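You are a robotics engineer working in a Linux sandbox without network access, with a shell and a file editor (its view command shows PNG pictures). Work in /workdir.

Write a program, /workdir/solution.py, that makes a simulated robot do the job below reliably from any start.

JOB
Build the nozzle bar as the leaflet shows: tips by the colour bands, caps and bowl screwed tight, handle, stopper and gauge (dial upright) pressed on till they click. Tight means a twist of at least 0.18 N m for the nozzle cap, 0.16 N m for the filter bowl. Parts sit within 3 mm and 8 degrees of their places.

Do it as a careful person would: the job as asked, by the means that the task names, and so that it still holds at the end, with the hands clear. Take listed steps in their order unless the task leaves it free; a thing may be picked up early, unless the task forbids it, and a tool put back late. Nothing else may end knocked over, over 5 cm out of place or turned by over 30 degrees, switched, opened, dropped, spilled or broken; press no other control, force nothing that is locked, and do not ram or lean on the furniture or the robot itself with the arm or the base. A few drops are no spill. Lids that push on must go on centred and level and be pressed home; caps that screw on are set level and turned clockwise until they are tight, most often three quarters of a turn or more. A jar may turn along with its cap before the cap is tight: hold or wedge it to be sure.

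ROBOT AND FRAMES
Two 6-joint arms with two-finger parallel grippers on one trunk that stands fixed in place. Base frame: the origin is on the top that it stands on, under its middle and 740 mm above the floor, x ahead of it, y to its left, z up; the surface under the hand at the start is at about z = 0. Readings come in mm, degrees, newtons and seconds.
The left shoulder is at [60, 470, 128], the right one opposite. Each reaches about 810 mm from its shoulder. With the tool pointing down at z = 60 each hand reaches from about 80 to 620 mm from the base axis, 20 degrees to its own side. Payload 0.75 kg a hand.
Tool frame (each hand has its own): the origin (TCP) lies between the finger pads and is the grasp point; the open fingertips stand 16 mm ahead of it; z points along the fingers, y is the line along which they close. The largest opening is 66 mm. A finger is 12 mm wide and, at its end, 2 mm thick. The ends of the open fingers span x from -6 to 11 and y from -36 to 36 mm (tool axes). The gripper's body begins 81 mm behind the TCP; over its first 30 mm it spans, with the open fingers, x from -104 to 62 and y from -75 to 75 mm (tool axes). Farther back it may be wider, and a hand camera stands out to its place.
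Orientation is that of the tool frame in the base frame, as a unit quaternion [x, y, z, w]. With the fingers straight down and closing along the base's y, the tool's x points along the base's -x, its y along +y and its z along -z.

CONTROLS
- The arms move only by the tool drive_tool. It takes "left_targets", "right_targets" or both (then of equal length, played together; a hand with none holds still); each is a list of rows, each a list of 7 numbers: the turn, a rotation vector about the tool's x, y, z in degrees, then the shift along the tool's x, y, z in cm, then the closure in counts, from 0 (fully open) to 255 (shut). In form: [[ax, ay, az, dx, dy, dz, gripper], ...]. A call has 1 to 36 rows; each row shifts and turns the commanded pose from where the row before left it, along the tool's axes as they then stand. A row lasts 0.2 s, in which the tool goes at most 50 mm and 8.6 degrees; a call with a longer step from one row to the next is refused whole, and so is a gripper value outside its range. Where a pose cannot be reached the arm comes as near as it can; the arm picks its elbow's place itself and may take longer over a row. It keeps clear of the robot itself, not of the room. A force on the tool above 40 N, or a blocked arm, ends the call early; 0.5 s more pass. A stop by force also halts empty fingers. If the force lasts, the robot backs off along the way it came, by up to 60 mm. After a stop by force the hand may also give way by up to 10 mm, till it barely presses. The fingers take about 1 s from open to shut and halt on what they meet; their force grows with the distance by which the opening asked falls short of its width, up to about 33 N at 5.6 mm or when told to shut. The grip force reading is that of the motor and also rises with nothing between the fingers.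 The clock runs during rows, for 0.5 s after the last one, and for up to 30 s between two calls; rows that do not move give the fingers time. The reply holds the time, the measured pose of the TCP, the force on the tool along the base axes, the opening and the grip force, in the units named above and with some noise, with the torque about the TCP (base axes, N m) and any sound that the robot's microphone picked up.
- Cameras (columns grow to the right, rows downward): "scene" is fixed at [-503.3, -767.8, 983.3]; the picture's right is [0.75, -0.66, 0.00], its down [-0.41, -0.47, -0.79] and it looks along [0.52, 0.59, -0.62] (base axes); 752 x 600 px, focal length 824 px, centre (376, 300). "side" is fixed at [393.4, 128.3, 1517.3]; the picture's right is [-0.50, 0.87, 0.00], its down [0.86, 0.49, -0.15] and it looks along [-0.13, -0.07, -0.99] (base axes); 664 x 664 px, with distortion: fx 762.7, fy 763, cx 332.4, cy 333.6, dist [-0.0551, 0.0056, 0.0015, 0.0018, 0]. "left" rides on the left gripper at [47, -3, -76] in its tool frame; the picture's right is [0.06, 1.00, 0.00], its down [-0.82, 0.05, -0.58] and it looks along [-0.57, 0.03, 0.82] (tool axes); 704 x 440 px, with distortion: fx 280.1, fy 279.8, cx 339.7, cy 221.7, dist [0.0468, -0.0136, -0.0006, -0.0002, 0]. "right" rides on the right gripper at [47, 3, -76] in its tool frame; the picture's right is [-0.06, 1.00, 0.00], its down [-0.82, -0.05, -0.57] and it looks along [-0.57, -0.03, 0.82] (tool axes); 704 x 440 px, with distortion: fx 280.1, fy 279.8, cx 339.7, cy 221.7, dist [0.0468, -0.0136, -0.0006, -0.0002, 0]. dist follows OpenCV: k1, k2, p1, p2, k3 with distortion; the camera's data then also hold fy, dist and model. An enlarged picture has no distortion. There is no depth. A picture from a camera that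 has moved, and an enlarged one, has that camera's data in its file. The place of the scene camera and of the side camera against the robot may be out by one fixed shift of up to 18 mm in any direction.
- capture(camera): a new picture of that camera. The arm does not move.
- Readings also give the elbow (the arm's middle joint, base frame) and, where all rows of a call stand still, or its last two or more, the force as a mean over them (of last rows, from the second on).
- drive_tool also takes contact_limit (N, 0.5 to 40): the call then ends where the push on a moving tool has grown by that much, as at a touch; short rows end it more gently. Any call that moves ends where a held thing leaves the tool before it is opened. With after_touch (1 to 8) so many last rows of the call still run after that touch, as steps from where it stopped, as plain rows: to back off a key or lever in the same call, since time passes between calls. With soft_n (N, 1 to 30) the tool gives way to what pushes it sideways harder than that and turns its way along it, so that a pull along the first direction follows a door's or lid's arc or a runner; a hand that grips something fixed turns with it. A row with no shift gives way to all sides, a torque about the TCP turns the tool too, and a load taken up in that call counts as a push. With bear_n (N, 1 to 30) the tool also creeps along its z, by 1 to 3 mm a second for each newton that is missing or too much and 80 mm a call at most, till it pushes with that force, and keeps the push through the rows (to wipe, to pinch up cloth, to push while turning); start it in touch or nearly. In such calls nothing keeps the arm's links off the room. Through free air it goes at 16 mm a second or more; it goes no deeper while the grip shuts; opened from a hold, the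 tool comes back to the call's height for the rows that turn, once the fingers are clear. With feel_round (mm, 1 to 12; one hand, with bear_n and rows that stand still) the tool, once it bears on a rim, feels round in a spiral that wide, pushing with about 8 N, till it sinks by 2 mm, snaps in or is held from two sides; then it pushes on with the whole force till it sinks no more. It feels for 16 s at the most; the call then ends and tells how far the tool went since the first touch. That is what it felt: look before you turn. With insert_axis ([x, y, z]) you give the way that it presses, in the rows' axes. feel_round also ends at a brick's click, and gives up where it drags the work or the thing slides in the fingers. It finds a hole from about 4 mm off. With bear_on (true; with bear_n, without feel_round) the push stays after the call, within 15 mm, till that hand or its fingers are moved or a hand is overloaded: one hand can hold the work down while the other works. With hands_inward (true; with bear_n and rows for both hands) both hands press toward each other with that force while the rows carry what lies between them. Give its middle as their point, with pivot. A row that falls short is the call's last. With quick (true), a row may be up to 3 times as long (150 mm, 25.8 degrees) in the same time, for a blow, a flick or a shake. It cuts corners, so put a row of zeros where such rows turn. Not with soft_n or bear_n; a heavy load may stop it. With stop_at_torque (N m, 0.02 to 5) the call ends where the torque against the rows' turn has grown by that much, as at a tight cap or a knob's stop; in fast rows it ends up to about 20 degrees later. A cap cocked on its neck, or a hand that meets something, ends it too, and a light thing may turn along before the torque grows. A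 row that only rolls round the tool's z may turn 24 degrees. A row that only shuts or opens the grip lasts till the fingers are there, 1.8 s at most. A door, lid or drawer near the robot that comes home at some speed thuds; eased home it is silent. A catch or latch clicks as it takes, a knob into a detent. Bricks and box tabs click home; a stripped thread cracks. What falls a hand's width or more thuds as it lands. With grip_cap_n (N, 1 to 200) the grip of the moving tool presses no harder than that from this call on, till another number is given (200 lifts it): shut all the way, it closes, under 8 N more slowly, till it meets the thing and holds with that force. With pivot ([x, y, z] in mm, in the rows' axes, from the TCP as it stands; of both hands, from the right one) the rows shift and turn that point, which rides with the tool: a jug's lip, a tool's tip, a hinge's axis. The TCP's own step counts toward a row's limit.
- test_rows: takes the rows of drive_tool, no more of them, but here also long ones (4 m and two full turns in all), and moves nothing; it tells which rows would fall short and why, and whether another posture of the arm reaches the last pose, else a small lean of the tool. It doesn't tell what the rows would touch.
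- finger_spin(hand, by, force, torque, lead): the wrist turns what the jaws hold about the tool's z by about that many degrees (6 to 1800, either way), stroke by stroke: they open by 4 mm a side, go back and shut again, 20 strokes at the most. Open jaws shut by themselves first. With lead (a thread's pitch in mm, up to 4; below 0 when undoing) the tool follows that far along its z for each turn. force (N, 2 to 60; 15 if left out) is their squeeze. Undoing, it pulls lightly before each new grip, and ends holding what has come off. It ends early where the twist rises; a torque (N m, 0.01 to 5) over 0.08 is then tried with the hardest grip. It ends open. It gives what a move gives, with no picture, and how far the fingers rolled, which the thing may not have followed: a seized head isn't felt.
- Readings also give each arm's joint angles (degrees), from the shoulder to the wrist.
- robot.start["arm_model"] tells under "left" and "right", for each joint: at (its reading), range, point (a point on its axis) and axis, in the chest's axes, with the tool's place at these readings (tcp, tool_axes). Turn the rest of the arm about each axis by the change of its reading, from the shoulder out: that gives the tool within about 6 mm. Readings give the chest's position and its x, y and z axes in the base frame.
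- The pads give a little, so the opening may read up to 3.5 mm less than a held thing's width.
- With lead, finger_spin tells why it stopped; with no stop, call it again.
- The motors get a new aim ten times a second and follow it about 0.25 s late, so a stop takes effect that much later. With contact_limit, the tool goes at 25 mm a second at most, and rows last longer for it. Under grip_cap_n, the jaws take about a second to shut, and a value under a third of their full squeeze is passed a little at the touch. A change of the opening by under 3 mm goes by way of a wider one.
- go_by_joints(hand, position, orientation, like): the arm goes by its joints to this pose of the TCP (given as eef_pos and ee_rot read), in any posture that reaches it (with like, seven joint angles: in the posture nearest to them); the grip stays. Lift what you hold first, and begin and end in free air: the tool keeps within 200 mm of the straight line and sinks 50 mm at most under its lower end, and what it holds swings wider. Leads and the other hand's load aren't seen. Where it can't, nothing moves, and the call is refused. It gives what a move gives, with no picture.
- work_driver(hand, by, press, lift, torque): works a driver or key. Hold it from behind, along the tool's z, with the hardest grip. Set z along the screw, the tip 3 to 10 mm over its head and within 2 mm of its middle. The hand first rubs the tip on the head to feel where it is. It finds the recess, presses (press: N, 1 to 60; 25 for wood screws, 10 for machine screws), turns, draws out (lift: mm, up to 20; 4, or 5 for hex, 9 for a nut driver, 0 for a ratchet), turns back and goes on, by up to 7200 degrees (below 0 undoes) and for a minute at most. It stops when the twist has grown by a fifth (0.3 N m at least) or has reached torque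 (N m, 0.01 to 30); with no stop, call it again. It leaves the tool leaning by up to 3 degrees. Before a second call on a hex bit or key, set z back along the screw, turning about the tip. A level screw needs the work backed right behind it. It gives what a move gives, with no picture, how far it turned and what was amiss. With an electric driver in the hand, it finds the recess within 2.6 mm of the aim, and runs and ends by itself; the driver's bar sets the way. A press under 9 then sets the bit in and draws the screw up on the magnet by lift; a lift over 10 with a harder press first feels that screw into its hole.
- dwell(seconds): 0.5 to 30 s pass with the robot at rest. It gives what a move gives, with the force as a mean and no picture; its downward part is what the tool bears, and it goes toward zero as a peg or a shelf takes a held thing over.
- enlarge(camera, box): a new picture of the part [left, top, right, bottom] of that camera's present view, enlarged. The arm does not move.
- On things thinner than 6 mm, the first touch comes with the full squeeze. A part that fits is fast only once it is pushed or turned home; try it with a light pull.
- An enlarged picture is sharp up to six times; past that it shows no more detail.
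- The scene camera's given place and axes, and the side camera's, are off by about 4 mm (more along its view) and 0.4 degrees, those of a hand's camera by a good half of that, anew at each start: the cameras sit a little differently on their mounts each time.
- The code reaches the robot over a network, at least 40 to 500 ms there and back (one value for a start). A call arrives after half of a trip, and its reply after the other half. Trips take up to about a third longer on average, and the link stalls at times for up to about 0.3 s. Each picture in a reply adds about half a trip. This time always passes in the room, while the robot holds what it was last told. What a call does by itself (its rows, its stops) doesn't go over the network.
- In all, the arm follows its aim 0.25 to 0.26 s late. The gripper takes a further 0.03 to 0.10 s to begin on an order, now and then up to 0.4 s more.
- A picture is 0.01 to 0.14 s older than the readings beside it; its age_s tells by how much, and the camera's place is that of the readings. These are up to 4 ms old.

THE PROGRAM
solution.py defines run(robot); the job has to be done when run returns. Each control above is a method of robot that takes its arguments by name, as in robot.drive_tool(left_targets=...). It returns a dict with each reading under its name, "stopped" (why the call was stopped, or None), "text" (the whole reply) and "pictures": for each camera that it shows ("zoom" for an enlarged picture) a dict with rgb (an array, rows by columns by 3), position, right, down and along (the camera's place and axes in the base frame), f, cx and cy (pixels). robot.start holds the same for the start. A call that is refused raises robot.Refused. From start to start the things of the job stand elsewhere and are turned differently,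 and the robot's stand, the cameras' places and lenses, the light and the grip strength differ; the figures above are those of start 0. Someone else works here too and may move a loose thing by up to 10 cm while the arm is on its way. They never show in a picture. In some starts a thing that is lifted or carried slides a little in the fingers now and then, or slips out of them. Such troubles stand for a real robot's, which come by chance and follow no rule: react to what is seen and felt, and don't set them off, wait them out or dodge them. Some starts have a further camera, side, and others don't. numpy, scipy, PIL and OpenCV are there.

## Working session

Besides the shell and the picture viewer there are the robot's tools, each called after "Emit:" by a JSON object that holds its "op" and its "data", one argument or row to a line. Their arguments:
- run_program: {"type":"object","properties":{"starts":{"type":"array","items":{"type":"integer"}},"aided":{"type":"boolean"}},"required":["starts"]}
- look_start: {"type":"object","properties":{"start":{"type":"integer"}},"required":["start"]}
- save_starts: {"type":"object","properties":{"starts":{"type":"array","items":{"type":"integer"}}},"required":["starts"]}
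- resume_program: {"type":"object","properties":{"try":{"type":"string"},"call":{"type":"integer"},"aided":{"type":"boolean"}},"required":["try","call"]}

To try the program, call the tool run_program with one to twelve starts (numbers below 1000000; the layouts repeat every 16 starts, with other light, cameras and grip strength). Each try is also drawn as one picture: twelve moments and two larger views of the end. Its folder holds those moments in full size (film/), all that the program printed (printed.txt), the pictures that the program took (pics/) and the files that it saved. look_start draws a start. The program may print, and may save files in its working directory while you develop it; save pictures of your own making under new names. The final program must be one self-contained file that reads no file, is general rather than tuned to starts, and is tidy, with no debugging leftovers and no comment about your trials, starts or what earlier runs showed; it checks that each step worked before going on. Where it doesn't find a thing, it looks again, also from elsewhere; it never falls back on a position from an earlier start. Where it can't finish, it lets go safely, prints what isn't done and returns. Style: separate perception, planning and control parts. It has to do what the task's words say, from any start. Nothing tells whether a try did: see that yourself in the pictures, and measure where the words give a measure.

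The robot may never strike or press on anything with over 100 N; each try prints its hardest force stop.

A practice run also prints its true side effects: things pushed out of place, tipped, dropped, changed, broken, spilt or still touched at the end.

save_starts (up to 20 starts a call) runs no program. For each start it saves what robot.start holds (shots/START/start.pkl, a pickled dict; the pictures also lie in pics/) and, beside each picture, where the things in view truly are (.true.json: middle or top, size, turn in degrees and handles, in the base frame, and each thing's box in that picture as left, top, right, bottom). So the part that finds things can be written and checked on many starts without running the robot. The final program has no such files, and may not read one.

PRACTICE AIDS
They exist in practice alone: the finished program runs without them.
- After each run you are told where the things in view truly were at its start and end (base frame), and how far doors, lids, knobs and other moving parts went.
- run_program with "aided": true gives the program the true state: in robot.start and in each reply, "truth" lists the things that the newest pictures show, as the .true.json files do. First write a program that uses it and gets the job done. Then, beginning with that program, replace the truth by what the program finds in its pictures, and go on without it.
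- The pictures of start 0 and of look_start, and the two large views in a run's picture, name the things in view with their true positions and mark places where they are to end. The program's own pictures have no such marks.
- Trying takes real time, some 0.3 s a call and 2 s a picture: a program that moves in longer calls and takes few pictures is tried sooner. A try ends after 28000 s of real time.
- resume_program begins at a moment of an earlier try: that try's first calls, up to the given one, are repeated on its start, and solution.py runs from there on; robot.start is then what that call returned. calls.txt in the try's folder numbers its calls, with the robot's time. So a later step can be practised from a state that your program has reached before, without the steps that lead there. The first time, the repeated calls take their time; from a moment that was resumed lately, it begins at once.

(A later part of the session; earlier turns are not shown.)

```bash
cd /workdir && cat src/60_linkage* src/65_planner*
```

```text
# ======================================================================================
# Planning: an arm's kinematics
# ======================================================================================

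JOINT_RANGE = np.array([(-170, 170), (-100, 66), (28, 172), (-170, 170), (12, 122), (-170, 170)]) * DEG
UPPER_ARM, FOREARM, HAND, ELBOW_BEND = 305.85, 300.0, 199.75, 11.227 * DEG


class Linkage:
    """Six joints: waist, shoulder, elbow, forearm roll, wrist and tool roll."""

    def __init__(self, shoulder, mirrored):
        self.shoulder = np.array(shoulder, float)
        self.signs = np.array([-1, 1, 1, -1, 1, -1]) if mirrored else np.ones(6)

    def frames(self, angles):
        """A point on each joint's axis, that axis, and the tool's pose."""
        waist, shoulder, elbow, twist, wrist, roll = angles * self.signs
        plane = rot(EZ * waist)
        bend = self.shoulder + plane @ rot(EY * (shoulder + ELBOW_BEND))[:, 2] * UPPER_ARM
        fore = plane @ rot(EY * (shoulder + elbow)) @ rot(EZ * twist)
        centre = bend + fore[:, 2] * FOREARM
        R = fore @ rot(EY * wrist) @ rot(EZ * roll)
        points = np.array([self.shoulder, self.shoulder, bend, centre, centre, centre])
        axes = np.array([EZ, plane[:, 1], plane[:, 1], fore[:, 2], fore[:, 1], R[:, 2]])
        return points, axes * self.signs[:, None], frame(centre + R[:, 2] * HAND, R)

    def pose(self, angles):
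        return self.frames(angles)[2]

    def jacobian(self, angles):
        """The small change of the tool's pose, in its own axes, for each joint."""
        points, axes, T = self.frames(angles)
        return np.c_[np.cross(axes, T[:3, 3] - points) @ T[:3, :3], axes @ T[:3, :3]].T

    def angles(self, T):
        """The angles for a pose of the tool, elbow up; out of reach, those of the stretched arm."""
        way = T[:3, 3] - T[:3, 2] * HAND - self.shoulder
        out, span = np.hypot(*way[:2]), np.linalg.norm(way)
        cosine = (UPPER_ARM ** 2 + span ** 2 - FOREARM ** 2) / (2 * UPPER_ARM * span)
        upper = np.arctan2(out, way[2]) - np.arccos(np.clip(cosine, -1, 1))
        fore = np.arctan2(out - UPPER_ARM * np.sin(upper), way[2] - UPPER_ARM * np.cos(upper))
        M = (rot(EZ * heading(way)) @ rot(EY * fore)).T @ T[:3, :3]
        return self.signs * [heading(way), upper - ELBOW_BEND, fore - upper + ELBOW_BEND, heading(M[:, 2]),
                             np.arccos(np.clip(M[2, 2], -1, 1)), np.arctan2(M[2, 1], -M[2, 0])]


def within_range(angles, spare=0):
    return bool(((angles >= JOINT_RANGE[:, 0] + spare) & (angles <= JOINT_RANGE[:, 1] - spare)).all())


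# ======================================================================================
# Planning: grasps, places and routes
# ======================================================================================

PITCHES = np.array([0, 2, 4, 6, 9, 13, 18, 24, 31, 38, 45, 52]) * DEG
TURNS = np.arange(24) * 15 * DEG
DETOUR_COST = 7.0
CARRY_HEIGHTS = (75, 105, 135, 180, 240)

# Balls (x, y, z, radius) that cover the gripper's body, its camera and the wrist.
BODY_BALLS = np.array([*[(x, y, -97, 19) for x in (-18, 18) for y in (-60, -30, 0, 30, 60)],
                       *[(x, y, -98, 19) for x in (-88, -62, -40, 46) for y in (-14, 14)],
                       (55, 0, -92, 24), (-78, 0, -118, 28), (48, 0, -120, 26),
                       (0, 0, -135, 44), (0, 0, -170, 42), (0, 0, -200, 44)], float)


@functools.lru_cache(maxsize=64)
def empty_hand(opening):
    """Balls in the tool's axes that cover the hand."""
    sections = np.array([(z, *xs, *ys) for z, xs, ys in FINGER_BULK])[::-1]
    levels = [[np.interp(z, sections[:, 0], column) for column in sections.T] for z in np.linspace(16, -62, 9)]
    points = [(x, side * (opening / 2 + y), z) for z, x0, x1, *ys in levels
              for x in np.linspace(x0, x1, 4) for y in ys for side in (-1, 1)]
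    return np.vstack([np.c_[points, np.zeros(len(points))], BODY_BALLS])


class Obstacles:
    def __init__(self, scene):
        self.scene = [(solid, inverse(T)) for solid, T in scene]
        self.middles = np.array([carry(T, solid.middle) for solid, T in scene])
        self.reaches = np.array([solid.reach for solid, _ in scene])

    def gap(self, points, radii, enough=30.0):
        """The least gap between balls and these solids or the table."""
        least = min(enough, (points[:, 2] - radii).min())
        near = cdist(self.middles, points) - self.reaches[:, None] - radii < least
        for number in np.flatnonzero(near.any(1)):
            solid, T = self.scene[number]
            least = min(least, (solid.distance(carry(T, points[near[number]])) - radii[near[number]]).min())
        return least

    def hand_gap(self, tool, balls, enough=30.0):
        return self.gap(carry(tool, balls[:, :3]), balls[:, 3], enough)

    def arm_gap(self, arm, angles, balls):
        joints, _, tool = arm.linkage.frames(angles + arm.offsets)
        forearm = carry(arm.base, np.linspace(joints[2], joints[3], 7)[:-1])
        return min(self.hand_gap(arm.base @ tool, balls), self.gap(forearm, np.full(6, 40.0)))


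def outward(arm, point):
    return unit((point - carry(arm.base, arm.linkage.shoulder)) * (1, 1, 0))


def within_reach(arm, tool):
    """The pose, leaned about its origin as little as brings it within the arm's reach; or None."""
    hinge = np.cross(outward(arm, tool[:3, 3]), EZ)
    for lean in sorted(np.arange(-40, 41, 2) * DEG, key=abs):
        leaned = frame(tool[:3, 3], rot(hinge * lean) @ tool[:3, :3])
        if within_range(arm.angles_for(leaned)):
            return leaned
    return None


def joint_cost(arm, tool):
    """How awkward a pose is for an arm's joints; infinite if they can't take it with room to spare."""
    angles = arm.angles_for(tool)
    if not within_range(angles, np.array([5, 3, 0, 15, 4, 10]) * DEG):
        return np.inf
    stretch = max(0, 1 - (angles[2] - JOINT_RANGE[2, 0]) / (25 * DEG))
    return stretch + 0.5 * abs(angles[3]) + 0.25 * abs(angles[5] - arm.angles[5])


def crowding(obstacles, tool, balls, ways_out):
    """How cramped a hand is at a pose and on its ways out; infinite if it doesn't fit."""
    if obstacles.hand_gap(tool, balls, 0) < -0.5:
        return np.inf
    gap = min(obstacles.hand_gap(pose, balls, 10) for pose in (lifted(tool, 8), *ways_out))
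    return (10 - gap) ** 2 / 14 if gap > 0 else np.inf


def lean(hold):
    """The angle between the fingers and the way in which the held part goes on."""
    return angle_between(hold[:3, 2], -EZ)


def between_fingers(hold, kind):
    """A part's pose in the tool's axes once the fingers have centred and squared it."""
    pinch = carry(hold, kind.pinch * EZ)
    R = swing(hold[:3, 2], hold[:3, 2] * (1, 0, 1)) @ hold[:3, :3]
    return frame(pinch * (1, 0, 1) - R @ (kind.pinch * EZ), R)


def way_cost(arms, start, end):
    """A rough cost of taking a part from one point to another: high if no one arm reaches both."""
    spans = [[np.linalg.norm((point - arm.linkage.shoulder)[:2]) for point in (start, end)] for arm in arms]
    return min(DETOUR_COST, *(max(first - 550, 0) / 25 + max(last - 550, 0) / 20 for first, last in spans)
               ) + np.linalg.norm(end - start) / 500


@dataclass
class Grasp:
    """A way to grip a part: its pose in the tool's axes, its width, and the opening to come with."""
    arm: "Arm"
    hold: np.ndarray
    width: float
    opening: float
    cost: float

    def tool(self, pose):
        return pose @ inverse(self.hold)


@dataclass
class Placing:
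    """A pose to bring a held part to: in its socket, or else on the table."""
    pose: np.ndarray
    in_socket: bool
    cost: float


def closing_lines(arm, part):
    """The directions along which the fingers can close on a part, with its width and a cost."""
    R = part.pose[:3, :3]
    if part.kind is HANDLE:
        lines = [(R @ rot(EZ * turn * DEG) @ (way * EX), HANDLE.width, abs(turn) / 15)
                 for turn in (0, -12, 12) for way in (-1, 1)] + [(way * R[:, 1], HANDLE_SPAN, 2) for way in (-1, 1)]
    else:
        level = abs(R[2, 2]) > np.cos(12 * DEG)
        first = unit(np.cross(R[:, 2], outward(arm, part.middle) if level else EZ))
        lines = [(rot(R[:, 2] * turn) @ first, part.kind.width, 0) for turn in TURNS]
    return [(line, width, cost + 4 * abs(line[2])) for line, width, cost in lines if abs(line[2]) < 0.55]


class Planner:
    def __init__(self, world, arms):
        self.world, self.arms = world, arms

    def obstacles(self, without=None):
        return Obstacles(self.world.solids(without))

    # ----- gripping

    def grasps(self, part, obstacles, pitches=PITCHES):
        """For each arm and each lean of the fingers, the best ways to grip a part; cheapest first."""
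        kind, found = part.kind, {}
        pinch = carry(part.pose, kind.pinch * EZ)
        for arm in self.arms:
            for (closing, width, line_cost), pitch in itertools.product(closing_lines(arm, part),
                                                                        np.unique(np.r_[-pitches, pitches])):
                along = rot(closing * pitch) @ unit(closing * closing[2] - EZ)
                R = np.c_[np.cross(closing, along), closing, along]
                tool = frame(pinch - R @ kind.pad, R)
                hold = inverse(tool) @ part.pose
                key = (arm.hand, width, round(np.arctan2(hold[0, 2], -hold[2, 2]) / DEG),
                       round(heading(hold[1, :3]) / DEG) if kind.turns else 0)
                cost = line_cost + lean(hold) / (12 * DEG) + abs(pitch) / (30 * DEG) + joint_cost(arm, tool)
                if kind in TIPS.values() and lean(hold) > 100 * DEG:
                    continue
                for spare, extra in ((15, 0), (8, 1.5)):
                    if cost + extra < (found[key].cost if key in found else np.inf):
                        opening = min(width + spare, FULL_OPENING)
                        total = cost + extra + crowding(obstacles, tool, empty_hand(opening),
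                                                        (backed(tool, 22), backed(tool, 50)))
                        if total < (found[key].cost if key in found else np.inf):
                            found[key] = Grasp(arm, hold, width, opening, total)
        return sorted(found.values(), key=lambda grasp: grasp.cost)

    # ----- placing

    def best_turn(self, grasp, kind, pose, turns, rise, obstacles):
        """Of these turns about a part's axis, given with a cost, the best one to bring it to a pose."""
        balls, best = empty_hand(min(grasp.width + 8, FULL_OPENING)), (np.inf, None)
        for turn, extra in turns:
            turned = pose @ frame(R=rot(EZ * turn))
            tool = grasp.tool(turned)
            cost = extra + (np.pi - tilt(tool)) / (30 * DEG)
            if cost < best[0]:
                cost += max(joint_cost(grasp.arm, tool), joint_cost(grasp.arm, lifted(tool, rise)))
            if cost < best[0]:
                cost += crowding(obstacles, lifted(tool, 2), balls, (lifted(tool, rise + 15), backed(tool, 35)))
            if cost < best[0]:
                best = (cost, turned)
        return best

    def free_turns(self, grasp, pose):
        """All turns about a part's axis, counted from one at which the fingers close level and across the arm."""
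        across = np.cross(pose[:3, 2], outward(grasp.arm, pose[:3, 3]) if abs(pose[2, 2]) > 0.9 else EZ)
        return heading(across @ pose[:3, :3]) - heading(grasp.hold[1, :3]) + TURNS

    def seating(self, grasp, step, obstacles, turn_known=True):
        """The best way to bring a held part to its socket; a wrong way round costs another grip."""
        kind = step.kind
        pose = self.world.bar @ frame((0, step.y, step.rest))
        if lean(grasp.hold) > 75 * DEG:
            return None
        keyed = kind.turns and turn_known
        turns = [(2 * np.pi * k / kind.turns, 0) for k in range(kind.turns if keyed else 0)]
        turns += [(turn, 5 if keyed else 0.7 * abs(np.sin(turn + heading(grasp.hold[1, :3]) - np.pi / 2)))
                  for turn in self.free_turns(grasp, pose)]
        cost, pose = self.best_turn(grasp, kind, pose, turns, step.entry + 4 - step.rest, obstacles)
        return Placing(pose, True, cost) if cost < np.inf else None

    def direct(self, part, step, obstacles, seatings, pitches=PITCHES):
        """The cheapest grasp that takes a part straight to its socket, and the cost in all."""
        best = (np.inf, None)
        for grasp in self.grasps(part, obstacles, pitches):
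            if grasp.cost < best[0]:
                key = (grasp.arm.hand, grasp.width, *np.round(grasp.hold[:3, 2 - 2 * bool(part.kind.turns):3], 2).ravel())
                if key not in seatings:
                    seatings[key] = self.seating(grasp, step, obstacles, part.turn_known)
                if seatings[key] and grasp.cost + seatings[key].cost < best[0]:
                    best = (grasp.cost + seatings[key].cost, grasp)
        return best

    def roomy_spots(self, kind, obstacles):
        """Free spots on the table: some that both arms reach, and one that is handy for each."""
        points = grid(np.arange(110, 470, 20), np.arange(-300, 301, 20), [0])
        room = np.min([solid.distance(carry(T, points + 10 * EZ)) for solid, T in obstacles.scene], 0) - kind.reach
        spans = np.array([np.linalg.norm((points - carry(arm.base, arm.linkage.shoulder))[:, :2], axis=1)
                          for arm in self.arms])
        cramped = np.where(room > 14, np.maximum(60 - room, 0) / 12, np.inf)
        cramped += np.maximum(170 - np.linalg.norm(points, axis=1), 0) / 20
        spots = []
        for span, count in ((spans.max(0), 4), *((span, 1) for span in spans)):
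            cost = cramped + ((span - 380) / 110) ** 2
            for _ in range(count):
                spots.append(points[cost.argmin()])
                cost[np.linalg.norm(points - spots[-1], axis=1) < 45] = np.inf
        return spots

    def stopovers(self, step, obstacles):
        """Poses on the table from which a part can go to its socket, with what that costs: first
        standing ones, then lying ones."""
        kind, seatings = step.kind, {}
        spots = self.roomy_spots(kind, obstacles)
        for tilt_deg, turns, pitches in ((0, TURNS[:12:3] if kind is HANDLE else [0], PITCHES[[0, 2, 4, 6]]),
                                         (kind.tilts[1], TURNS[::2], PITCHES[6:])):
            poses = [frame(spot) @ kind.resting(tilt_deg, turn) for spot in spots for turn in turns]
            costs = [self.direct(Part(kind, pose), step, obstacles, seatings, pitches)[0] for pose in poses]
            yield sorted(((cost, pose) for cost, pose in zip(costs, poses) if cost < np.inf), key=lambda s: s[0])

    def setting_down(self, grasp, kind, stopovers, obstacles):
        """The best of these stopovers to bring a held part to."""
        best = None
        for onward, pose in stopovers:
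            if best and onward + DETOUR_COST >= best.cost:
                break
            turns = (0, np.pi) if kind is HANDLE else self.free_turns(grasp, pose)
            cost, pose = self.best_turn(grasp, kind, pose, [(turn, 0) for turn in turns], 15, obstacles)
            if cost + onward + DETOUR_COST < (best.cost if best else np.inf):
                best = Placing(pose, False, cost + onward + DETOUR_COST)
        return best

    def choose_grasp(self, part, step):
        """The grasp with which a part's way to its socket begins, or None."""
        obstacles = self.obstacles(part)
        cost, best = self.direct(part, step, obstacles, {})
        if cost > DETOUR_COST + 3:
            grasps = self.grasps(part, obstacles)
            for stopovers in self.stopovers(step, obstacles) if grasps else ():
                for grasp in grasps:
                    if stopovers and grasp.cost + DETOUR_COST + stopovers[0][0] < cost:
                        placing = self.setting_down(grasp, part.kind, stopovers, obstacles)
                        if placing and grasp.cost + placing.cost < cost:
                            cost, best = grasp.cost + placing.cost, grasp
                if best:
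                    break
        return best

    def choose_placing(self, grasp, step, turn_known):
        """Where to take a part that is in the hand, or None."""
        obstacles = self.obstacles()
        best = self.seating(grasp, step, obstacles, turn_known)
        if not best or best.cost > DETOUR_COST + 3:
            for stopovers in self.stopovers(step, obstacles):
                options = [best, self.setting_down(grasp, step.kind, stopovers, obstacles)]
                best = min(filter(None, options), key=lambda placing: placing.cost, default=None)
                if best:
                    break
        return best

    # ----- looking and travelling

    def vantage(self, point, distance, arms=None, away_from=None):
        """An arm and a pose from which its camera sees a point, by choice from another side."""
        obstacles, balls, best = self.obstacles(), empty_hand(FULL_OPENING), (np.inf, None, None)
        scene = self.world.solids(loose=False)
        for arm, turn, slant in itertools.product(arms or self.arms, TURNS[::2], (0, 15, 30, 45)):
            hinge = np.cross(outward(arm, point), EZ)
            R = rot(hinge * slant * DEG) @ rot(EZ * turn) @ np.diag([-1, 1, -1])
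            tool = frame(point - R @ (20 - 0.25 * distance, 0, distance), R)
            sight = point - carry(tool, arm.mount[:3, 3])
            cost = slant / 15 + joint_cost(arm, tool) + (0 if away_from is None else 6 * unit(sight) @ away_from)
            if cost < best[0] and obstacles.hand_gap(tool, balls) > 24:
                cost += 3 * (cast(scene, point - sight, unit(sight)[None])[0][0] < np.linalg.norm(sight) - 30)
                best = min(best, (cost, arm, tool), key=lambda option: option[0])
        return best[1:]

    def route(self, arm, goal, load=None):
        """A path to a pose: up, over and down, no higher than it needs to be; or None."""
        obstacles, balls = self.obstacles(), empty_hand(round(arm.opening))
        if load:
            balls = np.vstack([balls, np.c_[carry(load.pose, load.kind.corners), 0 * load.kind.corners[:, 0]]])
        ends = (arm.tool, goal)
        bottoms = [(carry(T, balls[:, :3])[:, 2] - balls[:, 3]).min() for T in ends]
        wanted = min(obstacles.hand_gap(T, balls, 14) for T in ends) - 3
        best = (-np.inf, None)
        for height, tucked in itertools.product(CARRY_HEIGHTS, (False, True)):
            up, over = (within_reach(arm, lifted(T, max(height - bottom, 0))) for T, bottom in zip(ends, bottoms))
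            if up is None or over is None:
                continue
            corners = [arm.angles_for(up), arm.angles_for(over)]
            if tucked:
                middle = arm.pose((corners[0] + corners[1]) / 2)
                span = np.linalg.norm((middle[:3, 3] - carry(arm.base, arm.linkage.shoulder))[:2])
                middle = within_reach(arm, frame(outward(arm, middle[:3, 3]) * (330 - span)) @ middle)
                if middle is None:
                    continue
                corners.insert(1, arm.angles_for(middle))
            sweep = [angles for a, b in zip(corners, corners[1:])
                     for angles in np.linspace(a, b, int(np.abs(b - a).max() / (3 * DEG)) + 2)[1:]]
            climb, descent = arm.line(up), arm.line(goal, over)
            lowest = min((carry(arm.pose(angles), balls[:, :3])[:, 2] - balls[:, 3]).min() for angles in sweep)
            short = np.linalg.norm(change(up, over) * (1, 1, 1, 60, 60, 60)) < 30
            spare = min(min(obstacles.arm_gap(arm, angles, balls) for angles in sweep) - (wanted if short else 16),
                        min(obstacles.arm_gap(arm, angles, balls) for angles in (climb + descent)[::2]) - wanted,
                        lowest - 65)
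            if spare > best[0]:
                best = (spare, climb + sweep + descent)
            if spare >= 0:
                break
        return best[1] if best[0] > -10 else None
```

```bash
cd /workdir && cat src/70_arm* src/75_crew*
```

```text
# ======================================================================================
# Control: one arm and its camera
# ======================================================================================

# How far each joint trails its command by friction, and how far it may hang in its gears.
FRICTION = np.array([0.2, 0.36, 0.28, 0.05, 0.05, 0.2]) * DEG
GEAR_PLAY = np.array([0.3, 0.2, 0.2, 0.3, 0.3, 0.4]) * DEG


def closure_for(opening):
    return int(round(255 * (1 - np.clip(opening / FULL_OPENING, 0, 1))))


class Arm:
    """An arm with what is known of its true place: the base's pose in the world, an offset for each
    joint's reading, and the camera's mount. Its paths are lists of joint readings."""

    def __init__(self, robot, hand):
        self.robot, self.hand = robot, hand
        start = robot.start
        shoulder = np.add(start["chest position"], start["arm_model"][hand]["point"][1])
        self.linkage = Linkage(shoulder.round(), hand == "left")
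        self.base, self.offsets = np.eye(4), np.zeros(6)
        self.doubt = np.diag(np.r_[np.diag(spread((15, 15, 2), (0.1, 0.1, 1))),
                                   (np.array([1.5, 1.5, 1.5, 3, 3, 3]) * DEG) ** 2])
        self.trail, self.closure, self.sounds = np.zeros(6), 0, ""
        self.note(start)
        self.lens = View(start["pictures"][hand])
        self.mount = inverse(self.linkage.pose(self.angles)) @ self.lens.camera

    def note(self, reply):
        """Takes in a reply's readings; the tool's pose sharpens those of the joints."""
        self.reply = reply
        angles = np.delete(self.read("joint angles"), 2) * DEG
        told = frame(self.read("eef_pos"), Rotation.from_quat(self.read("ee_rot")).as_matrix())
        slopes, weights = self.linkage.jacobian(angles), np.linalg.inv(spread(0.1, 0.04))
        self.angles = angles + np.linalg.solve(slopes.T @ weights @ slopes + np.eye(6) / (0.03 * DEG) ** 2,
                                               slopes.T @ weights @ change(self.linkage.pose(angles), told))
        self.opening = float(self.read("opening"))
        self.sounds += "".join(line for line in reply.get("text", "").splitlines() if line.startswith("heard"))
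        return reply

    def read(self, name):
        return np.array(self.reply[f"{self.hand}_{name}"], float)

    # ----- where it is

    def pose(self, angles):
        return self.base @ self.linkage.pose(angles + self.offsets)

    def angles_for(self, tool):
        return self.linkage.angles(inverse(self.base) @ tool) - self.offsets

    @property
    def tool(self):
        return self.pose(self.angles)

    @property
    def camera(self):
        return self.tool @ self.mount

    def slopes(self, thing):
        """How a thing's pose, as the camera sees it, changes with the base's pose and the offsets."""
        joints = adjoint(inverse(thing) @ self.tool) @ self.linkage.jacobian(self.angles + self.offsets)
        return -np.c_[adjoint(inverse(thing) @ self.base), joints]

    def looseness(self, thing):
        """The covariance of a thing's pose in the camera's axes that no calibration removes."""
        joints = self.slopes(thing)[:, 6:] * GEAR_PLAY
        lever = adjoint(inverse(thing) @ self.camera)
        return joints @ joints.T + lever @ spread(0.5, 0.25) @ lever.T

    def uncertainty(self, thing):
        slopes = self.slopes(thing)
        return slopes @ self.doubt @ slopes.T + self.looseness(thing)

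    def calibrate(self, thing, found):
        """Learns from a fit of a thing whose pose in the world is known."""
        slopes = self.slopes(thing)
        noise = self.looseness(thing) + np.linalg.inv(found.information + np.linalg.inv(spread(100, 30)))
        gain = self.doubt @ slopes.T @ np.linalg.inv(slopes @ self.doubt @ slopes.T + noise)
        step = gain @ change(thing, found.pose)
        self.base, self.offsets = self.base @ nudge(step[:6]), self.offsets + step[6:]
        self.doubt = self.doubt - gain @ slopes @ self.doubt

    # ----- looking

    def view(self, picture):
        view = View(picture, self.lens.table)
        view.camera, view.riders = self.camera, placed(finger_solids(self.opening, *FINGER_BULK), inverse(self.mount))
        return view

    def picture(self):
        self.lens = self.view(self.robot.capture(camera=self.hand)["pictures"][self.hand])
        return self.lens

    def close_up(self, points, zoom=2.0):
        """An enlarged picture about the middle of some points in the world."""
        self.lens.camera = self.camera
        pixels = self.lens.pixels(points)
        half = self.lens.size / zoom / 2
        middle = np.clip((pixels.min(0) + pixels.max(0)) / 2, half, self.lens.size - half)
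        reply = self.robot.enlarge(camera=self.hand, box=[int(v) for v in (*middle - half, *middle + half)])
        return self.view(reply["pictures"]["zoom"])

    def find_mount(self):
        """Measures where the camera sits on the hand, from a picture of the fingers."""
        self.open_to(30)
        view = self.close_up([carry(self.tool, (4, 0, 8))], 3)
        view.riders = []
        found = fit(view, finger_solids(self.opening, *FINGER_OUTLINE), self.tool, spread(2.5, 0.2))
        if found.score > 0.1:
            self.mount[:3, 3] = carry(inverse(found.pose), view.eye)
        self.open_to(FULL_OPENING)

    # ----- moving

    def drive(self, rows, **options):
        return self.note(self.robot.drive_tool(**{f"{self.hand}_targets": rows}, **options))

    def rest(self, count):
        return [[0, 0, 0, 0, 0, 0, self.closure]] * count

    def rows(self, path, stride):
        """Rows along a path that lead each joint by its friction, and the lead they end with."""
        corners = np.array([self.angles, *path])
        lengths = [max(np.linalg.norm(step[:3]) / stride, np.linalg.norm(step[3:]) / (stride * 0.17 * DEG), 1e-6)
                   for step in (change(self.linkage.pose(a), self.linkage.pose(b)) for a, b in zip(corners, path))]
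        marks = np.r_[0, np.cumsum(lengths)]
        count = max(int(np.ceil(marks[-1])), 1) + (2 if marks[-1] > 2 else 0)
        pace = np.cumsum(np.minimum(np.minimum(np.arange(1, count + 1), np.arange(count, 0, -1)), 3))
        way = np.array([np.interp(pace / pace[-1] * marks[-1], marks, joint) for joint in corners.T]).T
        rows, trail, last = [], self.trail, self.angles
        command = self.linkage.pose(last + trail)
        for angles in way:
            moving = np.abs(angles - last) > 0.15 * FRICTION
            trail, last = np.where(moving, np.sign(angles - last) * FRICTION, trail), np.where(moving, angles, last)
            step = change(command, self.linkage.pose(last + trail))
            command = command @ nudge(step)
            rows.append([*map(float, step[3:] / DEG), *map(float, step[:3] / 10), self.closure])
        return rows, trail

    def follow(self, path, stride=35.0, **options):
        """Goes along a path, at most a stride in a row; tells why it was stopped, if it was."""
        rows, trail = self.rows(path, stride)
        short = np.abs(path[-1] - self.angles).max() < 2 * DEG
        rows += self.rest(1)
        for first in range(0, len(rows), 36):
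            stopped = self.drive(rows[first:first + 36], **options)["stopped"]
            if stopped:
                self.trail = np.zeros(6)
                return stopped
        self.trail = np.clip(trail + path[-1] - self.angles, -FRICTION, FRICTION) if short else trail
        return None

    def line(self, goal, start=None):
        """The straight path to a pose."""
        start = self.tool if start is None else start
        step = change(start, goal)
        count = int(np.linalg.norm(step[:3]) / 8 + np.linalg.norm(step[3:]) / (3 * DEG)) + 1
        return [self.angles_for(blend(start, goal, (k + 1) / count)) for k in range(count)]

    def miss(self, goal, point):
        return carry(goal, point) - carry(self.tool, point)

    def trim(self, goal, point):
        """Moves a point of the tool sideways to its goal by the wrist's joints, which have little friction."""
        tool = self.tool
        slopes = adjoint(frame(R=tool[:3, :3]) @ frame(-np.asarray(point))) @ self.linkage.jacobian(
            self.angles + self.offsets)[:, 3:]
        wanted = np.r_[self.miss(goal, point), rotvec(goal[:3, :3] @ tool[:3, :3].T)]
        weights = np.array([1, 1, 0, 5, 5, 5])
        step = np.linalg.lstsq(slopes * weights[:, None], wanted * weights, rcond=None)[0]
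        return self.follow([self.angles + np.r_[0, 0, 0, step]], 10.0)

    def settle(self, goal, point=(0, 0, 0), sideways=0.7, upward=1.5):
        """Brings a point of the tool to where it lies at the goal, against the joints' friction."""
        for _ in range(5):
            miss = self.miss(goal, point)
            askew = np.linalg.norm(change(self.tool, goal)[3:])
            if np.hypot(*miss[:2]) > 3.5 or abs(miss[2]) > upward or askew > 1.5 * DEG:
                self.follow(self.line(goal), 12.0)
            elif np.hypot(*miss[:2]) > sideways:
                self.trim(goal, point)
            else:
                return

    def shift(self, way, count, **options):
        """Shifts the command by a vector of the world, whether or not the tool can follow."""
        step = way @ self.tool[:3, :3] / count / 10
        return self.drive([[0, 0, 0, *map(float, step), self.closure]] * count + self.rest(2), **options)["stopped"]

    def feel_in(self, way):
        """Presses a held part on its socket's rim and feels round for the hole."""
        self.drive(self.rest(3), bear_n=4, feel_round=4, insert_axis=[float(v) for v in way @ self.tool[:3, :3]])
        self.trail = np.zeros(6)

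    def spin(self, degrees, lead, **options):
        """Turns what is between the fingers, stroke by stroke; tells how far they rolled."""
        reply = self.note(self.robot.finger_spin(hand=self.hand, by=degrees, lead=lead, **options))
        self.trail, self.closure = np.zeros(6), closure_for(self.opening)
        return reply["fingers rolled"]

    def open_to(self, width):
        if closure_for(width) != self.closure:
            self.closure = closure_for(width)
            self.drive(self.rest(1))

    def grip(self):
        self.closure = 255
        self.drive(self.rest(2))


# ======================================================================================
# Control: getting about and looking about
# ======================================================================================

class Setback(Exception):
    """Something didn't go as planned; the step is begun again from what is seen then."""


def level_tool(x, y, z, turn=0.0):
    return frame((x, y, z), rot(EZ * turn) @ np.diag([-1, 1, -1]))


def side_of(arm):
    return 1 if arm.hand == "left" else -1


def parking(arm):
    return level_tool(290, 440 * side_of(arm), 260)


class Crew:
    """Both arms with what they know of the table: they get about and look about, one at a time."""

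    def __init__(self, robot):
        self.robot = robot
        self.arms = [Arm(robot, hand) for hand in ("left", "right")]
        self.world = self.planner = None

    # ----- getting about

    def travel(self, arm, goal, load=None):
        for other in self.arms:
            if other is not arm:
                self.park(other)
        self.move(arm, goal, load)

    def park(self, arm):
        if np.linalg.norm(arm.miss(parking(arm), (0, 0, 0))) > 60:
            self.move(arm, parking(arm))

    def move(self, arm, goal, load=None):
        goal = within_reach(arm, goal)
        path = None if goal is None else self.planner.route(arm, goal, load)
        if path is None:
            raise Setback("no clear way for the arm")
        stopped = arm.follow(path)
        if stopped:
            raise Setback(stopped)

    # ----- the survey

    def fixed_views(self):
        names = [name for name in ("scene", "side") if name in self.robot.start["pictures"]]
        return [View(self.robot.capture(camera=name)["pictures"][name]) for name in names]

    def survey(self):
        """Finds the bar, the rack and the leaflet, and calibrates both arms on the bar."""
        for arm in self.arms:
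            arm.follow(np.linspace(arm.angles, arm.angles_for(parking(arm)), 8)[1:])
            arm.find_mount()
        fixed = self.fixed_views()
        bar, views = spot_bar(fixed), []
        for arm in self.arms:
            views.append(self.first_sight(arm, bar))
            bar = self.world.bar
        self.world.rack, self.world.leaflet = self.along_bar(spot_rack(fixed + views)), spot_leaflet(fixed + views)
        views = []
        for arm in self.arms:
            for y, z, turn in ((110, 170, -60), (200, 160, 90)):
                self.travel(arm, bar @ level_tool(-20, y * side_of(arm), z, turn * DEG * side_of(arm)))
                views.append(self.calibrated_picture(arm))
        self.world.rack = self.along_bar(spot_rack(views))
        for view in views:
            self.world.take_stock(view)

    def along_bar(self, pose):
        """The pose, turned so that its y points the same way as the bar's."""
        return pose @ frame(R=rot(EZ * np.pi * (pose[:3, 1] @ self.world.bar[:3, 1] < 0)))

    def first_sight(self, arm, guess):
        """Looks for the bar from high up, near a guess and anywhere else, and calibrates on it."""
        for x, y, turn in ((220, 200, -10), (160, 300, -35), (300, 330, -60)):
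            lookout = level_tool(x, y * side_of(arm), 250, turn * DEG * side_of(arm))
            arm.follow(np.linspace(arm.angles, arm.angles_for(lookout), 8)[1:])
            view = arm.picture()
            fits = []
            for pose in (guess, spot_bar([view])):
                bands = self.world.bands if self.world else band_colours([view], pose)
                fits.append(fit(view, bar_solids(bands), pose, arm.uncertainty(pose), passes=4))
            found = max(fits, key=lambda option: option.score * min(option.count, 300))
            if found.score > 0.28:
                if not self.world:
                    near = np.linalg.norm(found.pose[:3, 3] - guess[:3, 3]) < 70
                    self.world = World(guess if near else frame((*found.pose[:2, 3], 0), rot(EZ * heading(found.pose[:3, 0]))),
                                       band_colours([view], found.pose))
                    self.planner = Planner(self.world, self.arms)
                arm.calibrate(self.world.bar, found)
                view.camera = arm.camera
                arm.follow(np.linspace(arm.angles, arm.angles_for(parking(arm)), 8)[1:])
                return view
        raise Setback("the bar can't be found")

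    def calibrated_picture(self, arm):
        """A wide picture; if it shows enough of the bar, the arm is calibrated on it."""
        view = arm.picture()
        found = self.world.fit_bar(view, arm.uncertainty(self.world.bar))
        if found.score > 0.3 and found.count > 150:
            arm.calibrate(self.world.bar, found)
            view.camera = arm.camera
        return view

    # ----- finding parts

    def look_at(self, point, distance, away_from=None):
        """Takes stock about a point; tells which arm looked, if any could."""
        arm, tool = self.planner.vantage(np.asarray(point, float), distance, away_from=away_from)
        if arm:
            self.travel(arm, tool)
            arm.open_to(FULL_OPENING)
            self.world.take_stock(self.calibrated_picture(arm))
        return arm

    def search(self, enough, thorough=False):
        """Looks over the table until enough is found; a thorough search looks closer, from two sides."""
        xs, ys = ((60, 200, 340, 480, 620), np.arange(540, -541, -180)) if thorough else ((130, 330, 530), (470, 200, -200, -470))
        rows = [[(x, y, 0) for x in xs[::1 if number % 2 else -1]] for number, y in enumerate(ys)]
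        obstacles = Obstacles(self.world.furniture)
        for away_from in (EX, -EX) if thorough else (None,):
            for point in itertools.chain(*rows):
                if enough():
                    return
                if obstacles.gap(np.add([point], 20 * EZ), np.zeros(1)) > -15:
                    self.look_at(point, 150 if thorough else 200, away_from)

    def examine(self, arm, part):
        """Looks closely at a part that is expected under the hand; what is found takes its place."""
        world = self.world
        view = arm.close_up([part.middle])
        world.forget(part)
        kinds = [kind for kind in KINDS if kind.paint == part.kind.paint]
        found = recognise(view, view.pixels(part.middle), kinds, world.solids(), world.rack, choices=4)
        if found:
            read_dial(view, found)
            world.loose.append(found)
        return found
```

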